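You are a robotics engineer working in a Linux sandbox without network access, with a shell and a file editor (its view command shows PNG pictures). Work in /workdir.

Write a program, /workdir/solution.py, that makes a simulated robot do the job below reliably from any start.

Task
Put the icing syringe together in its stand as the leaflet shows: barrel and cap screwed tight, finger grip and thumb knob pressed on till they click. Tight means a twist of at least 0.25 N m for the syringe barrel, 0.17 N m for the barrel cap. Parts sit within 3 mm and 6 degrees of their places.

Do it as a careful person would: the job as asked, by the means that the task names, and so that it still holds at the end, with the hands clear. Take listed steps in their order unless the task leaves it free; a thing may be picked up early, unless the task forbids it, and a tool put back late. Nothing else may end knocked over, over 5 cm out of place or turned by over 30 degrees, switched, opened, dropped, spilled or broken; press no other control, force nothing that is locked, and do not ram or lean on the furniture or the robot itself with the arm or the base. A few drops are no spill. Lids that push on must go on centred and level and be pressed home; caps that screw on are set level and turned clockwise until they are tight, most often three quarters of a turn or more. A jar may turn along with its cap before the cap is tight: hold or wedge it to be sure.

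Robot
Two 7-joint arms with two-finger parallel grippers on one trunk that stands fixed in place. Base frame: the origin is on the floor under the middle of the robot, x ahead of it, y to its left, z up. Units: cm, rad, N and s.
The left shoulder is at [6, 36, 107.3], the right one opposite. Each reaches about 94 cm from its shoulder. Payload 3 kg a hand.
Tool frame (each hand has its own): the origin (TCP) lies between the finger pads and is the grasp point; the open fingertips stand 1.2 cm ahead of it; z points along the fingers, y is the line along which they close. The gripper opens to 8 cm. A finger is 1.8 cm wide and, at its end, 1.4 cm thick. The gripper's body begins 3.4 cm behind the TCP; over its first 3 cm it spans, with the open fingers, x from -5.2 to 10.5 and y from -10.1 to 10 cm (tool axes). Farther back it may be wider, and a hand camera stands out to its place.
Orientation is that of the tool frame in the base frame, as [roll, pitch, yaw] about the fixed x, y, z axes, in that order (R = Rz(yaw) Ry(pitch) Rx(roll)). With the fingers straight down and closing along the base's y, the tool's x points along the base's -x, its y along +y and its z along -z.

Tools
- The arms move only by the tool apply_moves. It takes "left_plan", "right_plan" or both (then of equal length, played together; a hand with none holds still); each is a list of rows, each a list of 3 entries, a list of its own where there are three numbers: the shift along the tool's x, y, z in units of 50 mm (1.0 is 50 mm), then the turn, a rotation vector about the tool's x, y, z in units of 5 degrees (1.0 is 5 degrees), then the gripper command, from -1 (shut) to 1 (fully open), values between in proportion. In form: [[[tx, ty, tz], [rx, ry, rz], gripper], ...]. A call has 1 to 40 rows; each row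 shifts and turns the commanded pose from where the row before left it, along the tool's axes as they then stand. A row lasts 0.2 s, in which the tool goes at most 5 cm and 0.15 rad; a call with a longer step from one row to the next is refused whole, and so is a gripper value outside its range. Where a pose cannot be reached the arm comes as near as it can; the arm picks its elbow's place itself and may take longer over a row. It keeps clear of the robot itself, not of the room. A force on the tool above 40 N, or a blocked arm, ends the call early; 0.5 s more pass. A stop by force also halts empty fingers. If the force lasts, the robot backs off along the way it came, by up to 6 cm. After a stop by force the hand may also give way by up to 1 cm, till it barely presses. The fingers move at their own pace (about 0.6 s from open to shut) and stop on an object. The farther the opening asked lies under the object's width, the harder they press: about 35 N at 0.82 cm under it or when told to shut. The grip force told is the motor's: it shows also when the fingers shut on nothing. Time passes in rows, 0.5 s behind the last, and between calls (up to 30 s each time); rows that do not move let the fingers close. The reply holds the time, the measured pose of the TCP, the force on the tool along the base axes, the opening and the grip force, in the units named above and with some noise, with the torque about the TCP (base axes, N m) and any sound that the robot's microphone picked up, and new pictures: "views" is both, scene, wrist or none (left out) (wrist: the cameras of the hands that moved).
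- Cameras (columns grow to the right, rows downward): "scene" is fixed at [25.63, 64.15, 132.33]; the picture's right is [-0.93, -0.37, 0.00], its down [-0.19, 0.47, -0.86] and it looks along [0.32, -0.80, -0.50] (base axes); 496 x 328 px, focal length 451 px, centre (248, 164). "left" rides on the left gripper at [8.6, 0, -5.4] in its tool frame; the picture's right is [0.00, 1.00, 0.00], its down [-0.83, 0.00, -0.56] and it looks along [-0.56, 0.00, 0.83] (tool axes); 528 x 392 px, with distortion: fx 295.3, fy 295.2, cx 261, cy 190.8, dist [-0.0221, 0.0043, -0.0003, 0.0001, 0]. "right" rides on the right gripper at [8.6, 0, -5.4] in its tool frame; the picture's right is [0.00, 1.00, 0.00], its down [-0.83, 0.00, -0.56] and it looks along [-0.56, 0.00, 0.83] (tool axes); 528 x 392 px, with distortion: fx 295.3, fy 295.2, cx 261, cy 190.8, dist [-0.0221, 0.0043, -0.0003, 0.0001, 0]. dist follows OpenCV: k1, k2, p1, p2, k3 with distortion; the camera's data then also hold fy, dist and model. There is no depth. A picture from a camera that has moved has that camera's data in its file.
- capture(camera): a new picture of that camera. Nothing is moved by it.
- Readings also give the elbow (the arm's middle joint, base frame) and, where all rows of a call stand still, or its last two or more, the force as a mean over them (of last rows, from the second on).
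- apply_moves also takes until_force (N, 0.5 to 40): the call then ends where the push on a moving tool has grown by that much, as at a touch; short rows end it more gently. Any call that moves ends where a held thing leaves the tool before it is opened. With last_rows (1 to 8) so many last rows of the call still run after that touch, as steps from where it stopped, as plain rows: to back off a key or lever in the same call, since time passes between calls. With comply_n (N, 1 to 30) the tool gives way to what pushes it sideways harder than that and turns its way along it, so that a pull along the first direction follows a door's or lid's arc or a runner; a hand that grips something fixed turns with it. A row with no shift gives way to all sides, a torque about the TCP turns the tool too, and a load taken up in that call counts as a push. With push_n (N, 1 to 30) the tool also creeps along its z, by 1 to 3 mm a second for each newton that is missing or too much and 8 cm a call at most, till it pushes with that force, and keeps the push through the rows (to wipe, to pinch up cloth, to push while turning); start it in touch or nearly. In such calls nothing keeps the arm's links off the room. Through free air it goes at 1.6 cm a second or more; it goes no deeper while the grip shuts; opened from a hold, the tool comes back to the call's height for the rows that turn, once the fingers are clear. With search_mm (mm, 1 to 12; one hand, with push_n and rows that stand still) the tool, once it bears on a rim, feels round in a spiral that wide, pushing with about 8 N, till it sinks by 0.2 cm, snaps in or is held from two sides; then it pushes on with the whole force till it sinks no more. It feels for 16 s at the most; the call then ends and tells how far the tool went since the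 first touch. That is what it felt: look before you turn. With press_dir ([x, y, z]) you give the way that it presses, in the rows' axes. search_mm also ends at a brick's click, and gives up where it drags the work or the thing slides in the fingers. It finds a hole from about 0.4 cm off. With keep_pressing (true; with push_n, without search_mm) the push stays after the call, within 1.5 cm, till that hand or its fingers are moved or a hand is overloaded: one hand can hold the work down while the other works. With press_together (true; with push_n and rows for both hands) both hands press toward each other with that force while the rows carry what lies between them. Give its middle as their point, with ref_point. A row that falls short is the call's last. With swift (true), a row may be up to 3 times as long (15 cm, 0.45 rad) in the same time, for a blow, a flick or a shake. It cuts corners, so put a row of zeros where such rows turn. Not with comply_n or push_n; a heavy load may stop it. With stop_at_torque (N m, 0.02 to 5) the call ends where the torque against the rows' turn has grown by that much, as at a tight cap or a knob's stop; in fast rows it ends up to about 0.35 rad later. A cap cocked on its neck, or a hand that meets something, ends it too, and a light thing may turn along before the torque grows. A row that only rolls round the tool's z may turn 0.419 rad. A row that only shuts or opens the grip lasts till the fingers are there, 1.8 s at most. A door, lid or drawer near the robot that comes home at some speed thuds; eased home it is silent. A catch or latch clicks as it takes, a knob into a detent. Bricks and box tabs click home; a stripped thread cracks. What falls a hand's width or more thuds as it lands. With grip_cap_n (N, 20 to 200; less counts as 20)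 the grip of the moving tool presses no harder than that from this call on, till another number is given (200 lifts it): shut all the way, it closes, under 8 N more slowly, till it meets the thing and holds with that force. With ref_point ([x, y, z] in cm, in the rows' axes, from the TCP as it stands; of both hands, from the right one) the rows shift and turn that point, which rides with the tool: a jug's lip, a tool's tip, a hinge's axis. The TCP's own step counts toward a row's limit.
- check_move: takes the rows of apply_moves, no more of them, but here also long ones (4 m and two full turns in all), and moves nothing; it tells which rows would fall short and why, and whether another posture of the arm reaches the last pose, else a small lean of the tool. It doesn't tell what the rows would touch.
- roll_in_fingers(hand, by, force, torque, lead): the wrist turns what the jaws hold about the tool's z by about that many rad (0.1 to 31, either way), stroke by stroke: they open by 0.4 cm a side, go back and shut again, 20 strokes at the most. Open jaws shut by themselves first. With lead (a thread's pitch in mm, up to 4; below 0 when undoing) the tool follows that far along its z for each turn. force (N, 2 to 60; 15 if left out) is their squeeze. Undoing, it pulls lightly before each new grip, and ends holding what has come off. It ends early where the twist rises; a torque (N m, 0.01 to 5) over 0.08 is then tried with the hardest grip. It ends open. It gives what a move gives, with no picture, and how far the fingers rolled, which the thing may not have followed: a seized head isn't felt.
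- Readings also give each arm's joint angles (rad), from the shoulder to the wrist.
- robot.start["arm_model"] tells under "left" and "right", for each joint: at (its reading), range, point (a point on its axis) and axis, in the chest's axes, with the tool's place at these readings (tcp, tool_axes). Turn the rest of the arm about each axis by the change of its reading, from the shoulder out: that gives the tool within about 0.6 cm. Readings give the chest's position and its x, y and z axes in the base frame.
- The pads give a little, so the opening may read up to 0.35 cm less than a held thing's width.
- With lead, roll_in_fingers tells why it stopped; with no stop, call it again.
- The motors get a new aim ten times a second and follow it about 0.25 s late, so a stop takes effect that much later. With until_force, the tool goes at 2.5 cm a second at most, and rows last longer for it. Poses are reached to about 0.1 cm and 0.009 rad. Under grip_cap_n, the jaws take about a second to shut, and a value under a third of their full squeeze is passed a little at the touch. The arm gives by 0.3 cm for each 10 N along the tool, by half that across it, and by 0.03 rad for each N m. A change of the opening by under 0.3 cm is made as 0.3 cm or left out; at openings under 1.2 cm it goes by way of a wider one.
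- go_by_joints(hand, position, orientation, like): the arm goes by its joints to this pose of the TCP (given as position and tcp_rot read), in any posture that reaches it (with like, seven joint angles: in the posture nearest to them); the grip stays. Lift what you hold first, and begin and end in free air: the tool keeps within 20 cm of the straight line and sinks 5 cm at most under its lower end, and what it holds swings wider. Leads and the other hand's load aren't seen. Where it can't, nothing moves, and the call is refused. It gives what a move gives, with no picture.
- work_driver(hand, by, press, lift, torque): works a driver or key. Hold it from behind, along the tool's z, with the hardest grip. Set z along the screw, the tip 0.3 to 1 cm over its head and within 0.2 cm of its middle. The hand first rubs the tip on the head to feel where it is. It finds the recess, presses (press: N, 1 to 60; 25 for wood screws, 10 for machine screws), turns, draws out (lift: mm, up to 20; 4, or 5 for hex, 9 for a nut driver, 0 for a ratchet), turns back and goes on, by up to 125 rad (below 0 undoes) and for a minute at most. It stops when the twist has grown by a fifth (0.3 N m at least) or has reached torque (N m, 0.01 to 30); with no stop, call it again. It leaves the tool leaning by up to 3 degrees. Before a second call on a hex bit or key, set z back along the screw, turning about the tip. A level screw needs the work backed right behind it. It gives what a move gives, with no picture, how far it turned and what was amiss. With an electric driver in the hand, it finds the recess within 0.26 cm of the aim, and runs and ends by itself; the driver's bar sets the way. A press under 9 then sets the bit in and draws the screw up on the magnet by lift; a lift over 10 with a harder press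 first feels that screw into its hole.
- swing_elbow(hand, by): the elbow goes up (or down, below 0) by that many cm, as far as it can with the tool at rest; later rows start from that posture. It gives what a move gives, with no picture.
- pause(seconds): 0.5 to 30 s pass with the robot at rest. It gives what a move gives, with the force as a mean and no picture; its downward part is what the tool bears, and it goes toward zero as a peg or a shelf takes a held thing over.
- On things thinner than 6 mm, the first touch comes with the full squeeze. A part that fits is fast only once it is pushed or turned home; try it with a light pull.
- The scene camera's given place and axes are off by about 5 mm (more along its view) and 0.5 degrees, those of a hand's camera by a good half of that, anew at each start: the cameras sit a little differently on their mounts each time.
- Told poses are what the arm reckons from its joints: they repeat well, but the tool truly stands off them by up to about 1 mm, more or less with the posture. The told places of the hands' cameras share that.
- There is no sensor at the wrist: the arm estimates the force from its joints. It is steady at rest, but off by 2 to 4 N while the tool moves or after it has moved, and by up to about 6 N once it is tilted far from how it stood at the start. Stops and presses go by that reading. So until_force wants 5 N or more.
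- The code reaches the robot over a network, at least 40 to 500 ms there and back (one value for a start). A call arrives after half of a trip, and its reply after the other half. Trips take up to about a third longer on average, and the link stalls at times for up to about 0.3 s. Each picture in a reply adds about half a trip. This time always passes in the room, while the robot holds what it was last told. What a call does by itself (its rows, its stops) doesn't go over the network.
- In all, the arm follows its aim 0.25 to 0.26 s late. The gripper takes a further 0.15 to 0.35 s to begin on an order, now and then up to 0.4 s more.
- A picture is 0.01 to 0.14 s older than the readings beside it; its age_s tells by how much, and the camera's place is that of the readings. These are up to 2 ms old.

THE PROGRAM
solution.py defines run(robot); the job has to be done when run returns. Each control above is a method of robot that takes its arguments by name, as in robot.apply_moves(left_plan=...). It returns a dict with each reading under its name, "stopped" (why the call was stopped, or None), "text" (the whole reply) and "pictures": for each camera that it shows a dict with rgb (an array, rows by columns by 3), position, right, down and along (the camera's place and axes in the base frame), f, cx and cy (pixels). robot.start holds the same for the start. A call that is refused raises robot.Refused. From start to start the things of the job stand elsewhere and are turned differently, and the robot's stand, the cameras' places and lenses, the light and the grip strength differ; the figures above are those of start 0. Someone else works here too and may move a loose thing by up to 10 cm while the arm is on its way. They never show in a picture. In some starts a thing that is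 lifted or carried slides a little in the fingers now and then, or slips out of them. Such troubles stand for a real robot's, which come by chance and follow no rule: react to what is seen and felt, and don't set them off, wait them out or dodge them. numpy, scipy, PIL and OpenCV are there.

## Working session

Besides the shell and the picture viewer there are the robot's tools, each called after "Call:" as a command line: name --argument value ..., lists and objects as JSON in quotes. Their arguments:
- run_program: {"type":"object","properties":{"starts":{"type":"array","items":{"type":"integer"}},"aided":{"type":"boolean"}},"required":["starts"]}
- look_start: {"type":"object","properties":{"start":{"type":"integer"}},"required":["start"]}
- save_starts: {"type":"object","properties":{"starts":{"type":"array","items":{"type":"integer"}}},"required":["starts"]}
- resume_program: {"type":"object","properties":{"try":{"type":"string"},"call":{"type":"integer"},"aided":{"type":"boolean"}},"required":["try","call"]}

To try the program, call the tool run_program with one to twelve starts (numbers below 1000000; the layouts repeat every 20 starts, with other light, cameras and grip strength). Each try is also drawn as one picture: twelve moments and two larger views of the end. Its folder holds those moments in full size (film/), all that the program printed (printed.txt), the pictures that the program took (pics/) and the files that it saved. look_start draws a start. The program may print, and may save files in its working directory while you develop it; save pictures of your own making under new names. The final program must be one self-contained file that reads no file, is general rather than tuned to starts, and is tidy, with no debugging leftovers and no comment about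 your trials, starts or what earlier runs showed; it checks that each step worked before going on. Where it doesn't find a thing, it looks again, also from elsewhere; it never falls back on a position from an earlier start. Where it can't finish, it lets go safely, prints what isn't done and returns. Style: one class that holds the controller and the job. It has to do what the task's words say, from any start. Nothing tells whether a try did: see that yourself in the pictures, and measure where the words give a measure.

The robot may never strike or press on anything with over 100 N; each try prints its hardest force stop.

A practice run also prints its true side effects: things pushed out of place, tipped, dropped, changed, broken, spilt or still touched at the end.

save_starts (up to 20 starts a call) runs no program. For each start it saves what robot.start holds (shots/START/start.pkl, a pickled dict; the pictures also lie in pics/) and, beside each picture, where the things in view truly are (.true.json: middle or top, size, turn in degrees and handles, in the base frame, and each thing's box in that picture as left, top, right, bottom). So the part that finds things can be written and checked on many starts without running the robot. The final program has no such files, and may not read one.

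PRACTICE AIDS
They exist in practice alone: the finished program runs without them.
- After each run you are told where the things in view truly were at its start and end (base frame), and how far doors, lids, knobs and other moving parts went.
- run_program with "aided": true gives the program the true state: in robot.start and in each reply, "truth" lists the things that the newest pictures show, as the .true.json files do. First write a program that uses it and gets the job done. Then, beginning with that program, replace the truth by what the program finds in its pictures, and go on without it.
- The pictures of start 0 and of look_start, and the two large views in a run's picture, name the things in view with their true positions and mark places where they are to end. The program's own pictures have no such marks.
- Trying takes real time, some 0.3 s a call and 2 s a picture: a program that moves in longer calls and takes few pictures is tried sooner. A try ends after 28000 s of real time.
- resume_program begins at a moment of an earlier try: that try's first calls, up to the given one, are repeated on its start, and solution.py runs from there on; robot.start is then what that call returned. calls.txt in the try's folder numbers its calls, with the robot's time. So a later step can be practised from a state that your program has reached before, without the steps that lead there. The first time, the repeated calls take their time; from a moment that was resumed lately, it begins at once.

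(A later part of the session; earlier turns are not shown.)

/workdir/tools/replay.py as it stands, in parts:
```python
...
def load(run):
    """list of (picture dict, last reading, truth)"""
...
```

```bash
cd /workdir; cat tools/rp.py; cat dev/*.py | head -120; cat runs/039_start86/log.txt | head -60
```

```text
import pickle,numpy as np,sys
f=open('/workdir/runs/%s/replies.pkl'%sys.argv[1],'rb'); R=[]
while True:
    try: R.append(pickle.load(f))
    except EOFError: break
h=sys.argv[2]
for i in range(int(sys.argv[3]),int(sys.argv[4])+1):
    r=R[i]
    if isinstance(r,dict) and 'left_position' in r:
        print(i,r['time'],r[h+'_position'],np.round(r[h+'_tcp_rot'],2).tolist(),'q',np.round(r[h+'_joint angles'],2).tolist(),'F',r[h+'_wrist_force'],'M',r[h+'_wrist_torque'],r[h+'_opening'],[l[:250] for l in r['text'].split('\n') if not l.startswith(('left_','right_','time','chest')) and l.strip()][:3] if len(sys.argv)>5 else '')
import numpy as np, pickle, time, os
from scipy.spatial.transform import Rotation as Rot
def rotv(v): return Rot.from_rotvec(v).as_matrix()
def logm(R): return Rot.from_matrix(R).as_rotvec()
def down(yaw,tilt=0.0):
    "yaw 0: camera on robot side. tilt>0: fingers point forward (away from camera side)"
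    return rotv([0,0,np.radians(yaw)])@rotv([0,-np.radians(tilt),0])@np.diag([-1.,1,-1])
class B:
    def __init__(s,robot):
        s.r=robot; s.last=robot.start; s.g={'left':1.,'right':1.}; s.shots=[]
        s.truth={t['name']:t for t in robot.start.get('truth',[])} if isinstance(robot.start.get('truth'),list) else robot.start.get('truth')
    def pose(s,h): return np.array(s.last[h+'_position']),Rot.from_euler('xyz',s.last[h+'_tcp_rot']).as_matrix()
    def rows(s,h,p,R,step=4.5,ang=0.14):
        p0,R0=s.pose(h); w=logm(R0.T@R); n=int(max(1,np.ceil(np.linalg.norm(p-p0)/step),np.ceil(np.linalg.norm(w)/ang)))
        return [[list((R0@rotv(w*i/n)).T@(p-p0)/n/5),list(np.degrees(w/n)/5),s.g[h]] for i in range(n)]
    def go(s,h,p,R=None,step=4.5,ang=0.14,**kw):
        p=np.array(p,float)
        if R is None: R=s.pose(h)[1]
        rows=s.rows(h,p,R,step,ang)
        for i in range(0,len(rows),40):
            s.last=s.r.apply_moves(**{h+'_plan':rows[i:i+40]},**kw)
            if s.last['stopped']: print('STOP',s.last['stopped']); break
        q,Q=s.pose(h); print('go',h,np.round(p,2),'err',np.round(q-p,2),np.round(logm(Q@R.T),3),'t',s.last['time'],s.last[h+'_joint angles'],s.last[h+'_wrist_force'])
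    def grip(s,h,g,n=1,**kw):
        s.g[h]=g; s.last=s.r.apply_moves(**{h+'_plan':[[[0,0,0],[0,0,0],g]]*n},**kw)
        print('grip',s.last[h+'_opening'],s.last[h+'_gripper_force'],s.last['time'])
    def snap(s,h,tag):
        r=s.r.capture(camera=h)
        s.shots.append(dict(tag=tag,cam=h,pic=r['pictures'][h],truth=r.get('truth'),rd={k:v for k,v in s.last.items() if k not in('pictures',)}))
        return r
    def aim(s,h,target,dist,yaw,tilt):
        R=down(yaw,tilt); a=R@np.array([-.5624,0,.8269]); return np.array(target)-a*dist-R@np.array([8.6,0,-5.4]),R
    def save(s): pickle.dump(s.shots,open('shots.pkl','wb'))
    def short(s,h,tag=''):
        r=s.last; p,R=s.pose(h)
        extra=[l for l in r['text'].split('\n') if not l.startswith(('left_','right_','chest','time','left joints','right joints','stopped in'))]
        print(tag,'t',r['time'],p,'tilt',logm(R@down(np.degrees(np.arctan2(R[1,1],R[0,1]))-90).T).round(3),'F',r[h+'_wrist_force'],'M',r[h+'_wrist_torque'],'op',r[h+'_opening'],r[h+'_gripper_force'],(r['stopped'] or '')[:100],extra)
    def mv(s,h,p,R=None,step=4.5,ang=0.14,tag='',**kw):
        p=np.array(p,float)
        if R is None: R=s.pose(h)[1]
        rows=s.rows(h,p,R,step,ang)
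        for i in range(0,len(rows),40):
            s.last=s.r.apply_moves(**{h+'_plan':rows[i:i+40]},**kw)
            if s.last['stopped']: break
        if tag: s.short(h,tag)
    def fine(s,h,p,R):
        p=np.array(p,float)
        for i in range(3):
            rows=s.rows(h,p+[0,0,.3],R,1.5)+[[list(R.T@[0,0,-.3]/5),[0,0,0],s.g[h]]]
            s.last=s.r.apply_moves(**{h+'_plan':rows})
            q,Q=s.pose(h)
            if np.linalg.norm(q-p)<0.08: break
        print('fine',i,(q-p).round(2),logm(Q@R.T).round(3))
    def width(s,h,w,**kw):
        s.g[h]=w/4-1; s.last=s.r.apply_moves(**{h+'_plan':[[[0,0,0],[0,0,0],s.g[h]]]},**kw); s.short(h,'width %.1f'%w)
    def still(s,h,n,tag='still',**kw):
        s.last=s.r.apply_moves(**{h+'_plan':[[[0,0,0],[0,0,0],s.g[h]]]*n},**kw); s.short(h,tag)
    def see(s,h,tag,names=()):
        r=s.snap(h,tag)
        for t in r.get('truth') or []:
            s.truth[t['name']]=t
            if any(t['name'].endswith(n) for n in names): print('   TRUTH',tag,t['name'],t['centre'],t['yaw'],t['tilt'],t['foot_top_z'])
    def pick(b,h,name,z,yaw,w,cap,up=92):
        c=np.array(b.truth[name]['centre'][:2]); R=down(yaw)
        q,_=b.pose(h); b.mv(h,[q[0],q[1],max(q[2],up)]); b.g[h]=min(8,w+2)/4-1; b.mv(h,[*c,up],R); b.mv(h,[*c,z+4],R); b.fine(h,[*c,z],R)
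        b.width(h,0,grip_cap_n=cap); b.see(h,'held '+name,[name]); b.mv(h,[*c,z+3],R,1.5); b.mv(h,[*c,up],R,tag='lifted')

# ---- practice only: lets parts go on purpose in one of their first moves
import os as _os,re as _re
_seed=int(_re.search(r'start(\d+)',_os.getcwd())[1]); _rng=np.random.default_rng(_seed)
_todo={n:int(_rng.choice(4,p=(.35,.3,.2,.15))) for n in PARTS if _rng.random()<0.7}; _move=SyringeJob.move
def _m(job,poses):
    n=job.load and job.load.name
    if n not in _todo or n in job.seated: return _move(job,poses)
    if _todo[n]: _todo[n]-=1; return _move(job,poses)
    del _todo[n]; k=int(_rng.integers(0,max(1,min(len(poses),20)-1))); rows=job.rows(poses[:k+3]); rows+=job.rolls(0,2)
    for r in rows[k:]: r[2]=(job.load.width+.7)/4-1
    _p('DROP',n,k,len(poses),_r(job.tool()[:3,3]),_r(poses[k,:3,3])); job.send(rows); raise RuntimeError('dropped')
SyringeJob.move=_m

# ---- practice only: turns parts upside down before they are mounted
_todo={'ring','cap','grip','knob'}; _mount=SyringeJob.mount; _direct=SyringeJob.direct_grasp
def _flip(job,name):
    if name in _todo:
        _todo.discard(name); spec=PARTS[name]; tilts=spec.tilts; _p('FLIP',name)
        spec.tilts=(180,165,150,135,120,103,90); SyringeJob.direct_grasp=lambda *a: None
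        try:
            for _ in range(3):
                job.pick(name); job.set_down(); job.look_round(middle_of(job.things[name]),24,1)
                t=job.robot.truth[_NAME[name]]; _p('FLIPPED',name,t['centre'],t['tilt'])
                if t['tilt']>130: break
                job.find(name)
        finally:
            spec.tilts=tilts; SyringeJob.direct_grasp=_direct; _p('FLIP END')
        job.things.pop(name,None)
    return _mount(job,name)
SyringeJob.mount=_flip
from vis0 import *
H=6
def tr(x,y,z,R=None): return frame((x,y,z),R)
G={
'stand':(dict(R=5.8,h=0.75,c=0.25,top=6.5,r=3.7,low=5.0,hx=2.55,ch=0.2,fl=5.55,hole=1.4,leg=2.9),
  lambda d:[lathe([(0,0),(d.R,0),(d.R,d.h),(d.R-d.c,d.h+d.c),(0,d.h+d.c)]),
            lathe([(d.hole,d.low),(d.r,d.low),(d.r,d.top),(d.hx+d.ch,d.top,H),(d.hx,d.top-d.ch,H),(d.hx,d.fl,H),(d.hole,d.fl)])]),
'ring':(dict(a=2.5,h=2.1,b=2.05,c=0.15,fl=0.3,hole=1.1),
  lambda d:[lathe([(d.hole,0),(d.a,0,H),(d.a,d.h,H),(d.b+d.c,d.h),(d.b,d.h-d.c),(d.b,d.fl),(d.hole,d.fl)])]),
'nozzle':(dict(t=0.45,c=0.9,z=3.0,th=0.15,R=1.95,r=1.05,h=5.7,i=0.8),
  lambda d:[lathe([(0,0),(d.t,0),(d.c,d.z),(d.R,d.z),(d.R,d.z+d.th),(d.r,d.z+d.th),(d.r,d.h),(d.i,d.h),(d.i,2.5),(0,2.5)])]),
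'seal':(dict(R=2.0,i=1.15,h=0.55),lambda d:[lathe([(d.i,0),(d.R,0),(d.R,d.h),(d.i,d.h)])]),
'barrel':(dict(R=1.95,i=1.75,h=10.),lambda d:[lathe([(d.i,0),(d.R,0),(d.R,d.h),(d.i,d.h)])]),
'plunger':(dict(R=1.65,z=1.8,r=0.5,z2=12.4,t=0.4,h=13.5),lambda d:[lathe([(0,0),(d.R,0),(d.R,d.z),(d.r,d.z),(d.r,d.z2),(d.t,d.z2),(d.t,d.h),(0,d.h)])]),
'cap':(dict(R=2.5,z=1.55,r=1.0,h=2.8,i=0.58),lambda d:[lathe([(2.05,0),(d.R,0),(d.R,d.z),(d.r,d.z),(d.r,d.h),(d.i,d.h),(d.i,1.2),(2.05,1.2)])]),
'grip':(dict(R=1.5,i=1.02,h=1.2,x=2.62,z=1.35,lo=1.33,li=1.03,w=0.4),lambda d:[lathe([(d.i,0),(d.R,0),(d.R,d.h),(d.i,d.h)])]+[lathe([(d.li,-d.w),(d.lo,-d.w),(d.lo,d.w),(d.li,d.w)],tr(s*d.x,0,d.z,rotv([np.pi/2,0,0]))) for s in(-1,1)]),
'knob':(dict(R=1.4,z=1.5,h=1.8),lambda d:[lathe([(0,0),(d.R,0),(d.R,d.z),(0.7,d.z+(d.h-d.z)*.75),(0,d.h)])]),
}
NAME={'stand':'syringe stand','ring':'nozzle ring','nozzle':'star nozzle','seal':'silicone seal','barrel':'syringe barrel','plunger':'syringe plunger','cap':'barrel cap','grip':'finger grip','knob':'thumb knob'}
def tpose(t):
    Rz=rotv([0,0,np.radians(t['yaw'])])
    if t['tilt']==90: R=Rz@rotv([0,-np.pi/2,0]); return frame(np.array(t['centre'])-R[:,2]*5,R)
    return frame([*t['centre'][:2],t['foot_top_z'][0]],Rz)
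> survey t0 cpu1 #0 right
 #5 picture 1
 #8 picture 2
 #11 picture 3
 #14 picture 4
 #19 picture 5
 #22 picture 6
 #25 picture 7
 #28 picture 8
 search True stand at [52.49, -4.07, 77.18] tilt 0.1 yaw 94.5 m 0.43 sh 1.00 | true [52.4, -4.1, 77.2] t0 y-87 (1.4s)
 search True ring at [39.06, 2.35, 75.09] tilt 0.0 yaw 76.7 m 0.44 sh 1.00 | true [39.2, 2.2, 75.1] t0 y-164 (7.0s)
 search True cap at [39.65, -8.8, 75.25] tilt 0.0 yaw -8.7 m 0.45 sh 1.00 | true [39.5, -8.9, 75.4] t0 y-133 (6.6s)
 search True knob at [68.14, -24.47, 74.89] tilt 0.0 yaw 1.8 m 0.64 sh 1.00 | true [68.1, -24.4, 74.9] t0 y171 (1.3s)
 #31 picture 9
 #34 picture 10
 #37 picture 11
 #42 picture 12
 #45 picture 13
 #48 picture 14
 search True ring at [39.17, 2.26, 75.04] tilt 0.0 yaw 76.5 m 0.64 sh 1.00 | true [39.2, 2.2, 75.1] t0 y-164 (1.9s)
 search True cap at [39.54, -8.89, 75.33] tilt 0.0 yaw 9.2 m 0.66 sh 1.00 | true [39.5, -8.9, 75.4] t0 y-133 (2.7s)
 search True knob at [68.19, -24.33, 74.9] tilt 0.0 yaw -5.1 m 0.74 sh 1.00 | true [68.1, -24.4, 74.9] t0 y171 (1.3s)
 search True barrel at [51.05, -20.47, 75.92] tilt 90.0 yaw 36.9 m 0.68 sh 1.00 | true [51.0, -20.5, 76.0] t90 y127 (2.1s)
 search True plunger at [42.07, -28.47, 80.77] tilt 0.0 yaw 27.3 m 0.60 sh 1.00 | true [42.0, -28.5, 80.7] t0 y122 (1.6s)
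 search True grip at [42.31, 14.47, 75.33] tilt 0.0 yaw 36.3 m 0.74 sh 1.00 | true [42.3, 14.4, 75.3] t0 y36 (2.2s)
 search True nozzle at [44.06, 26.5, 76.83] tilt 0.0 yaw -0.5 m 0.64 sh 1.00 | true [44.0, 26.4, 76.8] t0 y112 (3.0s)
 search True seal at [54.51, 17.17, 78.37] tilt 0.0 yaw 0.1 m 0.76 sh 1.00 | true [54.5, 17.1, 78.4] t0 y-90 (1.8s)
left [0.17, -0.04, 0.26] [0.01, -0.03, -0.23]
right [0.17, -0.03, -0.29] [-0.12, -0.08, -0.46]
FLIP ring
> pick ring t69 cpu37 #48 left
 plan right kind 0 slant 30 op 6.2 cost 1.2 rest 103 (11.6s)
 #53 picture 15
 !! cheapest RuntimeError('there is no room for the hand')
FLIP END
> draw_back t106 cpu49 #53 right
> mount ring t109 cpu49 #54 right
 > pick ring t109 cpu49 #54 right
  plan left kind 0 slant 0 op 6.2 cost 0.4 rest None (0.1s)
  #55 check (row 7: joint 5, 6, 7 at its end (1 is at the shoulder); short by 2.2 cm and 0.017 rad; another posture of the arm reach
  #56 check (row 7: joint 5, 6, 7 at its end (1 is at the shoulder); short by 2.2 cm and 0.017 rad; another posture of the arm reach
  #57 check (row 8: joint 6, 7 at its end (1 is at the shoulder); short by 4.4 cm and 0.035 rad; another posture of the arm reaches 
  #58 check (row 7: joint 5, 6, 7 at its end (1 is at the shoulder); short by 2.2 cm and 0.017 rad; another posture of the arm reach
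  #59 check (row 7: joint 5, 6, 7 at its end (1 is at the shoulder); short by 2.2 cm and 0.017 rad; another posture of the arm reach
  #60 check (row 8: joint 6, 7 at its end (1 is at the shoulder); short by 4.4 cm and 0.035 rad; another posture of the arm reaches 
  !! travel RuntimeError('there is no clear way for the arm')
> draw_back t109 cpu49 #60 right
> mount ring t112 cpu49 #61 right
 > pick ring t112 cpu49 #61 right
  plan left kind 0 slant 0 op 6.2 cost 0.5 rest None (0.1s)
  #62 check (row 5: joint 5, 6 at its end (1 is at the shoulder); short by 2.1 cm and 0.017 rad; another posture of the arm reaches 
  #63 check (row 5: joint 5, 6 at its end (1 is at the shoulder); short by 2.1 cm and 0.017 rad; another posture of the arm reaches 
  #64 check (row 5: joint 5, 6 at its end (1 is at the shoulder); short by 4.1 cm and 0.035 rad; another posture of the arm reaches 
  #65 check (row 5: joint 5, 6 at its end (1 is at the shoulder); short by 2.1 cm and 0.017 rad; another posture of the arm reaches 
  #66 check (row 5: joint 5, 6 at its end (1 is at the shoulder); short by 2.1 cm and 0.017 rad; another posture of the arm reaches 
  #67 check (row 5: joint 5, 6 at its end (1 is at the shoulder); short by 4.1 cm and 0.035 rad; another posture of the arm reaches 
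  !! travel RuntimeError('there is no clear way for the arm')
> draw_back t112 cpu50 #67 right
> mount ring t114 cpu50 #68 right
 > pick ring t114 cpu50 #68 right
```

```bash
cd /workdir; python - <<'E'
import pickle
r=pickle.load(open('runs/039_start86/replies.pkl','rb'))
print(type(r), len(r))
for i,x in enumerate(r[48:75],48):
    if isinstance(x,tuple): print(i,[type(a) for a in x]); 
    break
x=r[55]; print(x if not isinstance(x,dict) else x.keys())
E
```

```text
<class 'dict'> 24Traceback (most recent call last):
  File "<stdin>", line 4, in <module>
KeyError: slice(48, 75, None)
```

```bash
cd /workdir; grep -B8 -A3 "no clear way" runs/039_start81/log.txt | cut -c1-200 | head -120; echo ======; grep -B8 -A3 "no clear way" runs/039_start84/log.txt | cut -c1-200 | head -50; grep -l "no clear way" runs/*/log.txt
```

```text
 > find barrel t658 cpu471 #285 left
  #288 picture 64
  #289 check (row 5: the arm would meet the other arm; short by 0.1 cm and 0.052 rad; no clear posture reaches the last pose from her
  #290 check (row 4: the arm would meet the other arm; short by 0.0 cm and 0.105 rad; no clear posture reaches the last pose from her
  #291 check (row 11: the arm would meet the other arm; short by 0.1 cm and 0.105 rad; no clear posture reaches the last pose from he
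  #292 check (row 5: the arm would meet the other arm; short by 0.1 cm and 0.052 rad; no clear posture reaches the last pose from her
  #293 check (row 4: the arm would meet the other arm; short by 0.0 cm and 0.105 rad; no clear posture reaches the last pose from her
  #294 check (row 11: the arm would meet the other arm; short by 0.1 cm and 0.105 rad; no clear posture reaches the last pose from he
  !! travel RuntimeError('there is no clear way for the arm')
> draw_back t662 cpu471 #294 left
> mount barrel t666 cpu471 #295 left
 > find barrel t666 cpu471 #295 left
  #298 picture 65
  #301 picture 66
  #302 check (row 7: the arm would meet the other arm; short by 0.3 cm and 0.105 rad; no clear posture reaches the last pose from her
  #303 check (row 5: the arm would meet the other arm; short by 0.3 cm and 0.087 rad; no clear posture reaches the last pose from her
  #304 check (row 15: the arm would meet the other arm; short by 0.2 cm and 0.07 rad; no clear posture reaches the last pose from her
  #305 check (row 7: the arm would meet the other arm; short by 0.3 cm and 0.105 rad; no clear posture reaches the last pose from her
  #306 check (row 5: the arm would meet the other arm; short by 0.3 cm and 0.087 rad; no clear posture reaches the last pose from her
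  #307 check (row 15: the arm would meet the other arm; short by 0.2 cm and 0.07 rad; no clear posture reaches the last pose from her
  !! travel RuntimeError('there is no clear way for the arm')
> draw_back t671 cpu471 #307 left
> mount barrel t673 cpu471 #308 left
 > find barrel t673 cpu471 #308 left
  #311 picture 67
  #314 picture 68
  #315 check (row 8: the arm would meet the other arm; short by 0.5 cm and 0.105 rad; no clear posture reaches the last pose from her
  #316 check (row 6: the arm would meet the other arm; short by 0.3 cm and 0.07 rad; no clear posture reaches the last pose from here
  #317 check (row 16: the arm would meet the other arm; short by 0.4 cm and 0.0 rad; no clear posture reaches the last pose from here
  #318 check (row 8: the arm would meet the other arm; short by 0.5 cm and 0.105 rad; no clear posture reaches the last pose from her
  #319 check (row 6: the arm would meet the other arm; short by 0.3 cm and 0.07 rad; no clear posture reaches the last pose from here
  #320 check (row 16: the arm would meet the other arm; short by 0.4 cm and 0.0 rad; no clear posture reaches the last pose from here
  !! travel RuntimeError('there is no clear way for the arm')
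> draw_back t681 cpu471 #320 left
> mount barrel t684 cpu471 #321 left
 > find barrel t684 cpu471 #321 left
--
 hold change [0.0, 0.0, 0.0] [-0.0, -0.0, 0.0] m0 0.34 max 0.37 cap at [46.98, -19.06, 82.8] tilt 89.7 yaw 133.8 m 1.00 sh 0.00 | true [47.0, -19.0, 82.9] t90 y-50
 #475 t962 {'until_force': 5} [45.42, -20.37, 76.91] F [0.1, 1.8, 1.0] op 1.87 35.5 stopped in row 4 (left hand): touch 
#478 check (row 6: the arm would meet the other arm; short by 0.3 cm and 0.035 rad; another posture of the arm reaches the last pos
#479 check (row 7: the arm would meet the other arm; short by 0.4 cm and 0.035 rad; another posture of the arm reaches the last pos
#480 check (row 7: the arm would meet the other arm; short by 0.3 cm and 0.035 rad; another posture of the arm reaches the last pos
#481 check (row 6: the arm would meet the other arm; short by 0.3 cm and 0.035 rad; another posture of the arm reaches the last pos
#482 check (row 7: the arm would meet the other arm; short by 0.4 cm and 0.035 rad; another posture of the arm reaches the last pos
#483 check (row 7: the arm would meet the other arm; short by 0.3 cm and 0.035 rad; another posture of the arm reaches the last pos
!! travel RuntimeError('there is no clear way for the arm')
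FLIP END
> draw_back t964 cpu528 #483 left
> mount cap t967 cpu528 #484 left
======
   #961 picture 184
   #964 picture 185
   #965 check (row 27: joint 3, 7 at its end (1 is at the shoulder); short by 0.2 cm and 0.07 rad; another posture of the arm reaches 
   #966 check (row 32: joint 3, 7 at its end (1 is at the shoulder); short by 3.3 cm and 0.052 rad; another posture of the arm reaches
   #967 check (row 27: joint 3, 7 at its end (1 is at the shoulder); short by 0.2 cm and 0.07 rad; another posture of the arm reaches 
   #968 check (row 27: joint 3, 7 at its end (1 is at the shoulder); short by 0.2 cm and 0.07 rad; another posture of the arm reaches 
   #969 check (row 32: joint 3, 7 at its end (1 is at the shoulder); short by 3.3 cm and 0.052 rad; another posture of the arm reaches
   #970 check (row 27: joint 3, 7 at its end (1 is at the shoulder); short by 0.2 cm and 0.07 rad; another posture of the arm reaches 
   !! travel RuntimeError('there is no clear way for the arm')
> draw_back t1628 cpu200 #970 right
> mount grip t1631 cpu200 #971 right
 is_home False [-6.48, -12.85, -17.01] grip at [55.17, -3.68, 75.61] tilt 91.3 yaw -26.8 m 0.77 sh 1.00 | true [55.2, -3.6, 75.4] t90 y-27
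runs/021_start0/log.txt
runs/021_start5/log.txt
runs/021_start6/log.txt
runs/023_start114/log.txt
runs/023_start6/log.txt
runs/024_start28/log.txt
runs/031_start47/log.txt
runs/039_start81/log.txt
runs/039_start84/log.txt
runs/039_start86/log.txt
```

```bash
cd /workdir; cat > tools/q6.py <<'E'
import pickle,numpy as np,sys,glob
for d in sorted(glob.glob('/workdir/runs/0[23]*_start*/replies.pkl')):
    f=open(d,'rb'); Q=[]
    while True:
        try: r=pickle.load(f)
        except EOFError: break
        except Exception: break
        if isinstance(r,dict) and 'left_position' in r:
            Q.append([r['left_joint angles'],r['right_joint angles']])
    if not Q: continue
    Q=np.array(Q)
    print(d.split('/')[-2],len(Q),'q6min',Q[:,:,5].min(0),'n<0.3',(Q[:,:,5]<0.3).sum(),'|q5|max',abs(Q[:,:,4]).max(0),'|q3|max',abs(Q[:,:,2]).max(0))
E
timeout 550 python tools/q6.py
```

```text
020_start0 136 q6min [0.412 0.766] n<0.3 0 |q5|max [1.215 0.476] |q3|max [0.955 0.401]
020_start5 148 q6min [0.218 0.337] n<0.3 5 |q5|max [2.016 0.977] |q3|max [0.916 0.764]
021_start0 126 q6min [0.431 0.723] n<0.3 0 |q5|max [1.869 1.552] |q3|max [0.714 2.126]
021_start5 106 q6min [0.239 0.562] n<0.3 6 |q5|max [1.997 1.574] |q3|max [0.895 2.154]
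021_start6 192 q6min [0.305 0.307] n<0.3 0 |q5|max [0.721 2.026] |q3|max [2.375 2.436]
022_start0 93 q6min [0.408 0.431] n<0.3 0 |q5|max [0.562 0.827] |q3|max [0.661 0.286]
022_start10 328 q6min [0.208 0.37 ] n<0.3 6 |q5|max [1.801 1.253] |q3|max [1.045 0.602]
022_start5 332 q6min [0.291 0.192] n<0.3 6 |q5|max [2.03  1.189] |q3|max [1.196 0.77 ]
022_start6 208 q6min [0.25  0.347] n<0.3 2 |q5|max [1.927 1.356] |q3|max [1.309 2.379]
023_start0 515 q6min [ 0.414 -0.236] n<0.3 7 |q5|max [0.546 1.504] |q3|max [0.447 1.147]
023_start102 290 q6min [0.274 0.307] n<0.3 1 |q5|max [1.606 0.456] |q3|max [2.548 0.511]
023_start107 317 q6min [-0.119  0.243] n<0.3 9 |q5|max [2.166 0.827] |q3|max [2.635 0.763]
023_start109 522 q6min [0.223 0.161] n<0.3 11 |q5|max [1.92  1.925] |q3|max [0.93  0.641]
023_start114 34 q6min [0.677 0.846] n<0.3 0 |q5|max [0.496 0.449] |q3|max [0.367 0.489]
023_start6 306 q6min [0.251 0.536] n<0.3 4 |q5|max [2.505 0.635] |q3|max [1.154 0.707]
024_start109 300 q6min [0.325 0.026] n<0.3 7 |q5|max [1.667 2.084] |q3|max [0.703 0.745]
024_start114 276 q6min [0.419 0.342] n<0.3 0 |q5|max [1.091 2.091] |q3|max [1.285 0.895]
024_start15 332 q6min [0.089 0.326] n<0.3 5 |q5|max [1.929 1.131] |q3|max [1.272 2.566]
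024_start28 273 q6min [0.269 0.466] n<0.3 2 |q5|max [1.663 0.545] |q3|max [0.831 0.627]
024_start33 264 q6min [0.644 0.197] n<0.3 8 |q5|max [0.574 2.438] |q3|max [0.475 1.011]
024_start37 287 q6min [0.401 0.527] n<0.3 0 |q5|max [1.782 1.984] |q3|max [2.349 0.653]
025_start114 294 q6min [0.443 0.429] n<0.3 0 |q5|max [1.665 1.492] |q3|max [2.431 2.238]
025_start21 293 q6min [0.262 0.176] n<0.3 15 |q5|max [2.053 1.244] |q3|max [0.817 0.641]
025_start23 261 q6min [0.197 0.143] n<0.3 10 |q5|max [1.079 0.443] |q3|max [0.586 0.695]
025_start24 287 q6min [0.283 0.131] n<0.3 13 |q5|max [2.03  0.904] |q3|max [0.77  1.108]
025_start31 310 q6min [ 0.286 -0.182] n<0.3 7 |q5|max [1.353 2.402] |q3|max [0.763 1.22 ]
025_start35 381 q6min [0.155 0.162] n<0.3 16 |q5|max [1.761 0.771] |q3|max [2.447 0.742]
026_start25 294 q6min [ 0.091 -0.012] n<0.3 17 |q5|max [0.958 1.819] |q3|max [0.513 0.885]
026_start30 41 q6min [0.463 0.796] n<0.3 0 |q5|max [0.497 0.443] |q3|max [0.37  0.422]
026_start36 281 q6min [-0.047  0.443] n<0.3 5 |q5|max [2.161 0.564] |q3|max [1.154 0.565]
026_start38 66 q6min [0.291 0.487] n<0.3 2 |q5|max [0.602 0.859] |q3|max [0.702 0.529]
026_start39 295 q6min [0.079 0.283] n<0.3 13 |q5|max [0.625 1.292] |q3|max [0.742 0.963]
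026_start52 262 q6min [0.192 0.33 ] n<0.3 4 |q5|max [2.093 1.611] |q3|max [0.92  1.349]
027_start30 100 q6min [0.464 0.302] n<0.3 0 |q5|max [0.539 0.962] |q3|max [0.382 0.661]
027_start38 58 q6min [0.25  0.091] n<0.3 3 |q5|max [0.62  0.766] |q3|max [0.609 0.545]
027_start41 119 q6min [0.421 0.623] n<0.3 0 |q5|max [1.04  1.166] |q3|max [2.119 2.525]
027_start43 83 q6min [0.169 0.565] n<0.3 10 |q5|max [0.946 0.426] |q3|max [0.628 0.405]
028_start30 153 q6min [0.44  0.799] n<0.3 0 |q5|max [0.846 0.443] |q3|max [0.86  0.422]
028_start38 328 q6min [0.265 0.234] n<0.3 13 |q5|max [0.661 1.962] |q3|max [0.819 0.745]
028_start41 123 q6min [ 0.394 -0.07 ] n<0.3 1 |q5|max [0.529 0.737] |q3|max [0.559 1.204]
028_start43 125 q6min [ 0.171 -0.113] n<0.3 19 |q5|max [1.042 1.323] |q3|max [0.433 0.96 ]
030_start30 422 q6min [-0.176 -0.134] n<0.3 16 |q5|max [1.815 1.583] |q3|max [1.131 2.185]
030_start41 362 q6min [0.351 0.569] n<0.3 0 |q5|max [2.258 1.421] |q3|max [2.361 2.337]
030_start43 384 q6min [0.166 0.145] n<0.3 21 |q5|max [1.281 1.635] |q3|max [1.054 2.468]
030_start44 446 q6min [0.089 0.412] n<0.3 3 |q5|max [2.489 1.651] |q3|max [2.279 2.381]
031_start45 361 q6min [ 0.349 -0.091] n<0.3 16 |q5|max [0.857 1.782] |q3|max [0.607 1.269]
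031_start46 324 q6min [0.255 0.363] n<0.3 2 |q5|max [1.262 1.356] |q3|max [1.117 2.391]
031_start47 336 q6min [0.281 0.122] n<0.3 10 |q5|max [1.045 2.327] |q3|max [1.801 2.274]
031_start49 179 q6min [-0.042  0.377] n<0.3 14 |q5|max [1.958 0.99 ] |q3|max [0.965 0.796]
032_start46 307 q6min [0.283 0.445] n<0.3 2 |q5|max [1.312 1.072] |q3|max [1.311 0.948]
032_start47 332 q6min [0.297 0.51 ] n<0.3 1 |q5|max [0.922 1.752] |q3|max [1.286 2.515]
032_start50 370 q6min [0.201 0.272] n<0.3 8 |q5|max [1.042 1.241] |q3|max [0.74  0.634]
032_start55 417 q6min [0.086 0.052] n<0.3 29 |q5|max [1.826 2.335] |q3|max [2.307 0.958]
033_start60 291 q6min [0.405 0.248] n<0.3 3 |q5|max [0.581 1.374] |q3|max [0.805 0.787]
033_start62 296 q6min [0.204 0.812] n<0.3 1 |q5|max [2.073 0.456] |q3|max [2.36  0.792]
033_start63 293 q6min [0.19  0.171] n<0.3 11 |q5|max [0.723 1.864] |q3|max [0.845 1.019]
033_start64 293 q6min [0.328 0.124] n<0.3 15 |q5|max [2.093 0.949] |q3|max [0.759 1.101]
033_start65 428 q6min [0.412 0.04 ] n<0.3 8 |q5|max [2.059 1.571] |q3|max [2.107 1.044]
033_start75 324 q6min [0.241 0.312] n<0.3 5 |q5|max [1.742 2.407] |q3|max [1.972 2.347]
034_start61 284 q6min [0.417 0.038] n<0.3 5 |q5|max [1.358 0.991] |q3|max [1.363 1.389]
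034_start66 308 q6min [0.304 0.239] n<0.3 2 |q5|max [1.831 1.312] |q3|max [1.117 1.138]
034_start67 299 q6min [0.316 0.262] n<0.3 4 |q5|max [1.393 1.868] |q3|max [0.686 0.958]
034_start68 272 q6min [0.38  0.438] n<0.3 0 |q5|max [2.164 0.464] |q3|max [1.037 0.929]
034_start69 271 q6min [0.187 0.213] n<0.3 8 |q5|max [2.709 2.173] |q3|max [0.864 0.92 ]
034_start70 277 q6min [0.22  0.391] n<0.3 5 |q5|max [1.972 1.585] |q3|max [0.885 0.922]
036_start213 268 q6min [0.637 0.188] n<0.3 4 |q5|max [0.738 1.025] |q3|max [1.023 0.906]
036_start78 285 q6min [ 0.283 -0.185] n<0.3 18 |q5|max [0.822 1.918] |q3|max [0.634 1.477]
036_start79 297 q6min [0.347 0.187] n<0.3 7 |q5|max [0.634 1.251] |q3|max [1.134 2.208]
037_start71 289 q6min [0.321 0.337] n<0.3 0 |q5|max [2.049 1.307] |q3|max [0.731 0.92 ]
037_start73 321 q6min [0.044 0.223] n<0.3 6 |q5|max [1.295 0.492] |q3|max [2.087 1.157]
037_start78 285 q6min [0.267 0.232] n<0.3 7 |q5|max [2.061 2.3  ] |q3|max [0.771 0.915]
037_start80 284 q6min [-0.463  0.241] n<0.3 9 |q5|max [1.04  1.866] |q3|max [1.318 0.716]
039_start81 469 q6min [-0.11  -0.143] n<0.3 23 |q5|max [1.634 2.609] |q3|max [2.555 2.473]
039_start84 796 q6min [-0.206 -0.112] n<0.3 47 |q5|max [2.166 2.053] |q3|max [2.552 2.59 ]
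039_start86 54 q6min [ 0.885 -0.579] n<0.3 35 |q5|max [0.799 2.876] |q3|max [0.721 1.737]
```

```bash
cd /workdir; python tools/rp.py 039_start86 right 60 130 x | cut -c1-420 | head -12; python - <<'E'
import pickle
f=open('/workdir/runs/039_start86/replies.pkl','rb'); R=[]
while True:
    try: R.append(pickle.load(f))
    except EOFError: break
print(R[55]['text'])
print(R[0]['arm_model']['right']['range'])
E
cat tools/build.sh; ls dev; cat dev/watch.py 2>/dev/null | head -120
```

```text
61 111.6 [39.2, 1.77, 98.23] [-3.14, 0.52, -1.98] q [-0.42, 0.55, 1.51, 2.18, 2.21, -0.56, -2.64] F [0.5, 2.4, -1.4] M [0.1, -0.2, 0.07] 6.2 ["right joints allow a turn about the tool's z of: [5.236, -1.047]"]
68 114.4 [39.1, 1.73, 104.4] [-3.14, 0.53, -1.98] q [-0.48, 0.3, 1.43, 2.02, 2.85, -0.58, -3.23] F [1.2, 2.5, -0.9] M [0.1, -0.28, 0.13] 6.2 ['right hand out of reach, approached as far as the arm can: row 8 (row 8: joint 5, 6 at its end (1 is at the shoulder); short by 0.8 cm and 0.017 rad)', "right joints allow a turn about the tool's z of: [5.236, -0.349]"]
75 115.8 [39.09, 1.72, 104.49] [-3.14, 0.53, -1.98] q [-0.48, 0.3, 1.44, 2.02, 2.85, -0.58, -3.23] F [1.2, 2.5, -0.7] M [-0.04, -0.32, -0.07] 6.2 ['right hand out of reach, approached as far as the arm can: row 1 (row 1: joint 5, 6 at its end (1 is at the shoulder); short by 0.8 cm and 0.0 rad)', "right joints allow a turn about the tool's z of: [5.236, -0.524]"]
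82 117.2 [39.07, 1.7, 104.47] [-3.14, 0.53, -1.98] q [-0.5, 0.3, 1.45, 2.03, 2.85, -0.57, -3.23] F [1.2, 2.7, -0.3] M [-0.11, -0.07, 0.03] 6.2 ['right hand out of reach, approached as far as the arm can: row 1 (row 1: joint 5, 6 at its end (1 is at the shoulder); short by 0.8 cm and 0.0 rad)', "right joints allow a turn about the tool's z of: [5.236, -0.524]"]
89 118.7 [39.09, 1.69, 104.68] [-3.14, 0.53, -1.98] q [-0.51, 0.3, 1.46, 2.02, 2.86, -0.57, -3.23] F [1.2, 2.7, -0.4] M [-0.09, -0.15, -0.13] 6.2 ['right hand out of reach, approached as far as the arm can: row 1 (row 1: joint 5, 6 at its end (1 is at the shoulder); short by 0.8 cm and 0.0 rad)', "right joints allow a turn about the tool's z of: [5.236, -0.524]"]
96 120.2 [39.07, 1.7, 104.83] [-3.14, 0.53, -1.98] q [-0.51, 0.3, 1.46, 2.02, 2.86, -0.58, -3.23] F [1.2, 2.9, -0.4] M [-0.2, -0.22, 0.09] 6.2 ['right hand out of reach, approached as far as the arm can: row 1 (row 1: joint 5, 6 at its end (1 is at the shoulder); short by 0.6 cm and 0.0 rad)', "right joints allow a turn about the tool's z of: [5.236, -0.524]"]
103 121.6 [39.02, 1.66, 105.02] [-3.14, 0.53, -1.98] q [-0.52, 0.3, 1.47, 2.02, 2.86, -0.58, -3.24] F [1.1, 2.8, -0.1] M [-0.16, -0.21, -0.06] 6.2 ['right hand out of reach, approached as far as the arm can: row 1 (row 1: joint 5, 6 at its end (1 is at the shoulder); short by 0.6 cm and 0.0 rad)', "right joints allow a turn about the tool's z of: [5.236, -0.524]"]
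110 123.1 [39.06, 1.63, 105.11] [-3.13, 0.54, -1.98] q [-0.54, 0.29, 1.49, 2.03, 2.86, -0.57, -3.24] F [0.4, 1.9, 0.3] M [-0.03, -0.2, 0.05] 6.2 ['right hand out of reach, approached as far as the arm can: row 1 (row 1: joint 5, 6 at its end (1 is at the shoulder); short by 0.9 cm and 0.0 rad)', "right joints allow a turn about the tool's z of: [5.236, -0.524]"]
117 124.6 [39.06, 1.64, 105.2] [-3.13, 0.54, -1.98] q [-0.55, 0.3, 1.49, 2.02, 2.86, -0.57, -3.24] F [0.5, 1.8, -0.3] M [-0.05, -0.32, -0.03] 6.2 ['right hand out of reach, approached as far as the arm can: row 1 (row 1: joint 5, 6 at its end (1 is at the shoulder); short by 0.9 cm and 0.0 rad)', "right joints allow a turn about the tool's z of: [5.236, -0.524]"]
124 126.0 [39.03, 1.64, 105.29] [-3.13, 0.54, -1.98] q [-0.55, 0.3, 1.5, 2.02, 2.86, -0.57, -3.24] F [0.3, 2.0, -0.5] M [0.01, -0.28, -0.14] 6.2 ['right hand out of reach, approached as far as the arm can: row 1 (row 1: joint 5, 6 at its end (1 is at the shoulder); short by 0.8 cm and 0.0 rad)', "right joints allow a turn about the tool's z of: [5.236, -0.524]"]
right hand would fall short: row 7, 8, 9, 10, 11, 12, 13, 14, 15 (row 7: joint 5, 6, 7 at its end (1 is at the shoulder); short by 2.2 cm and 0.017 rad; another posture of the arm reaches the last pose)
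[[-2.86234, 2.86234], [-1.72788, 1.72788], [-2.86234, 2.86234], [0.10472, 3.03687], [-2.86234, 2.86234], [-0.57596, 3.12414], [-3.64774, 2.07694]]
# sh tools/build.sh [dev]
cd /workdir; cat src/[1-9]_*.py > solution.py; if [ "$1" = dev ]; then cat dev/wrap.py $2 >> solution.py; fi; python -c "import ast;ast.parse(open('solution.py').read())"; wc -l solution.py
base0.py
drop.py
flip.py
geo0.py
kin0.py
vis0.py
wrap.py
x1.py
x2.py
x3.py
x4.py
x5.py
x6.py
```

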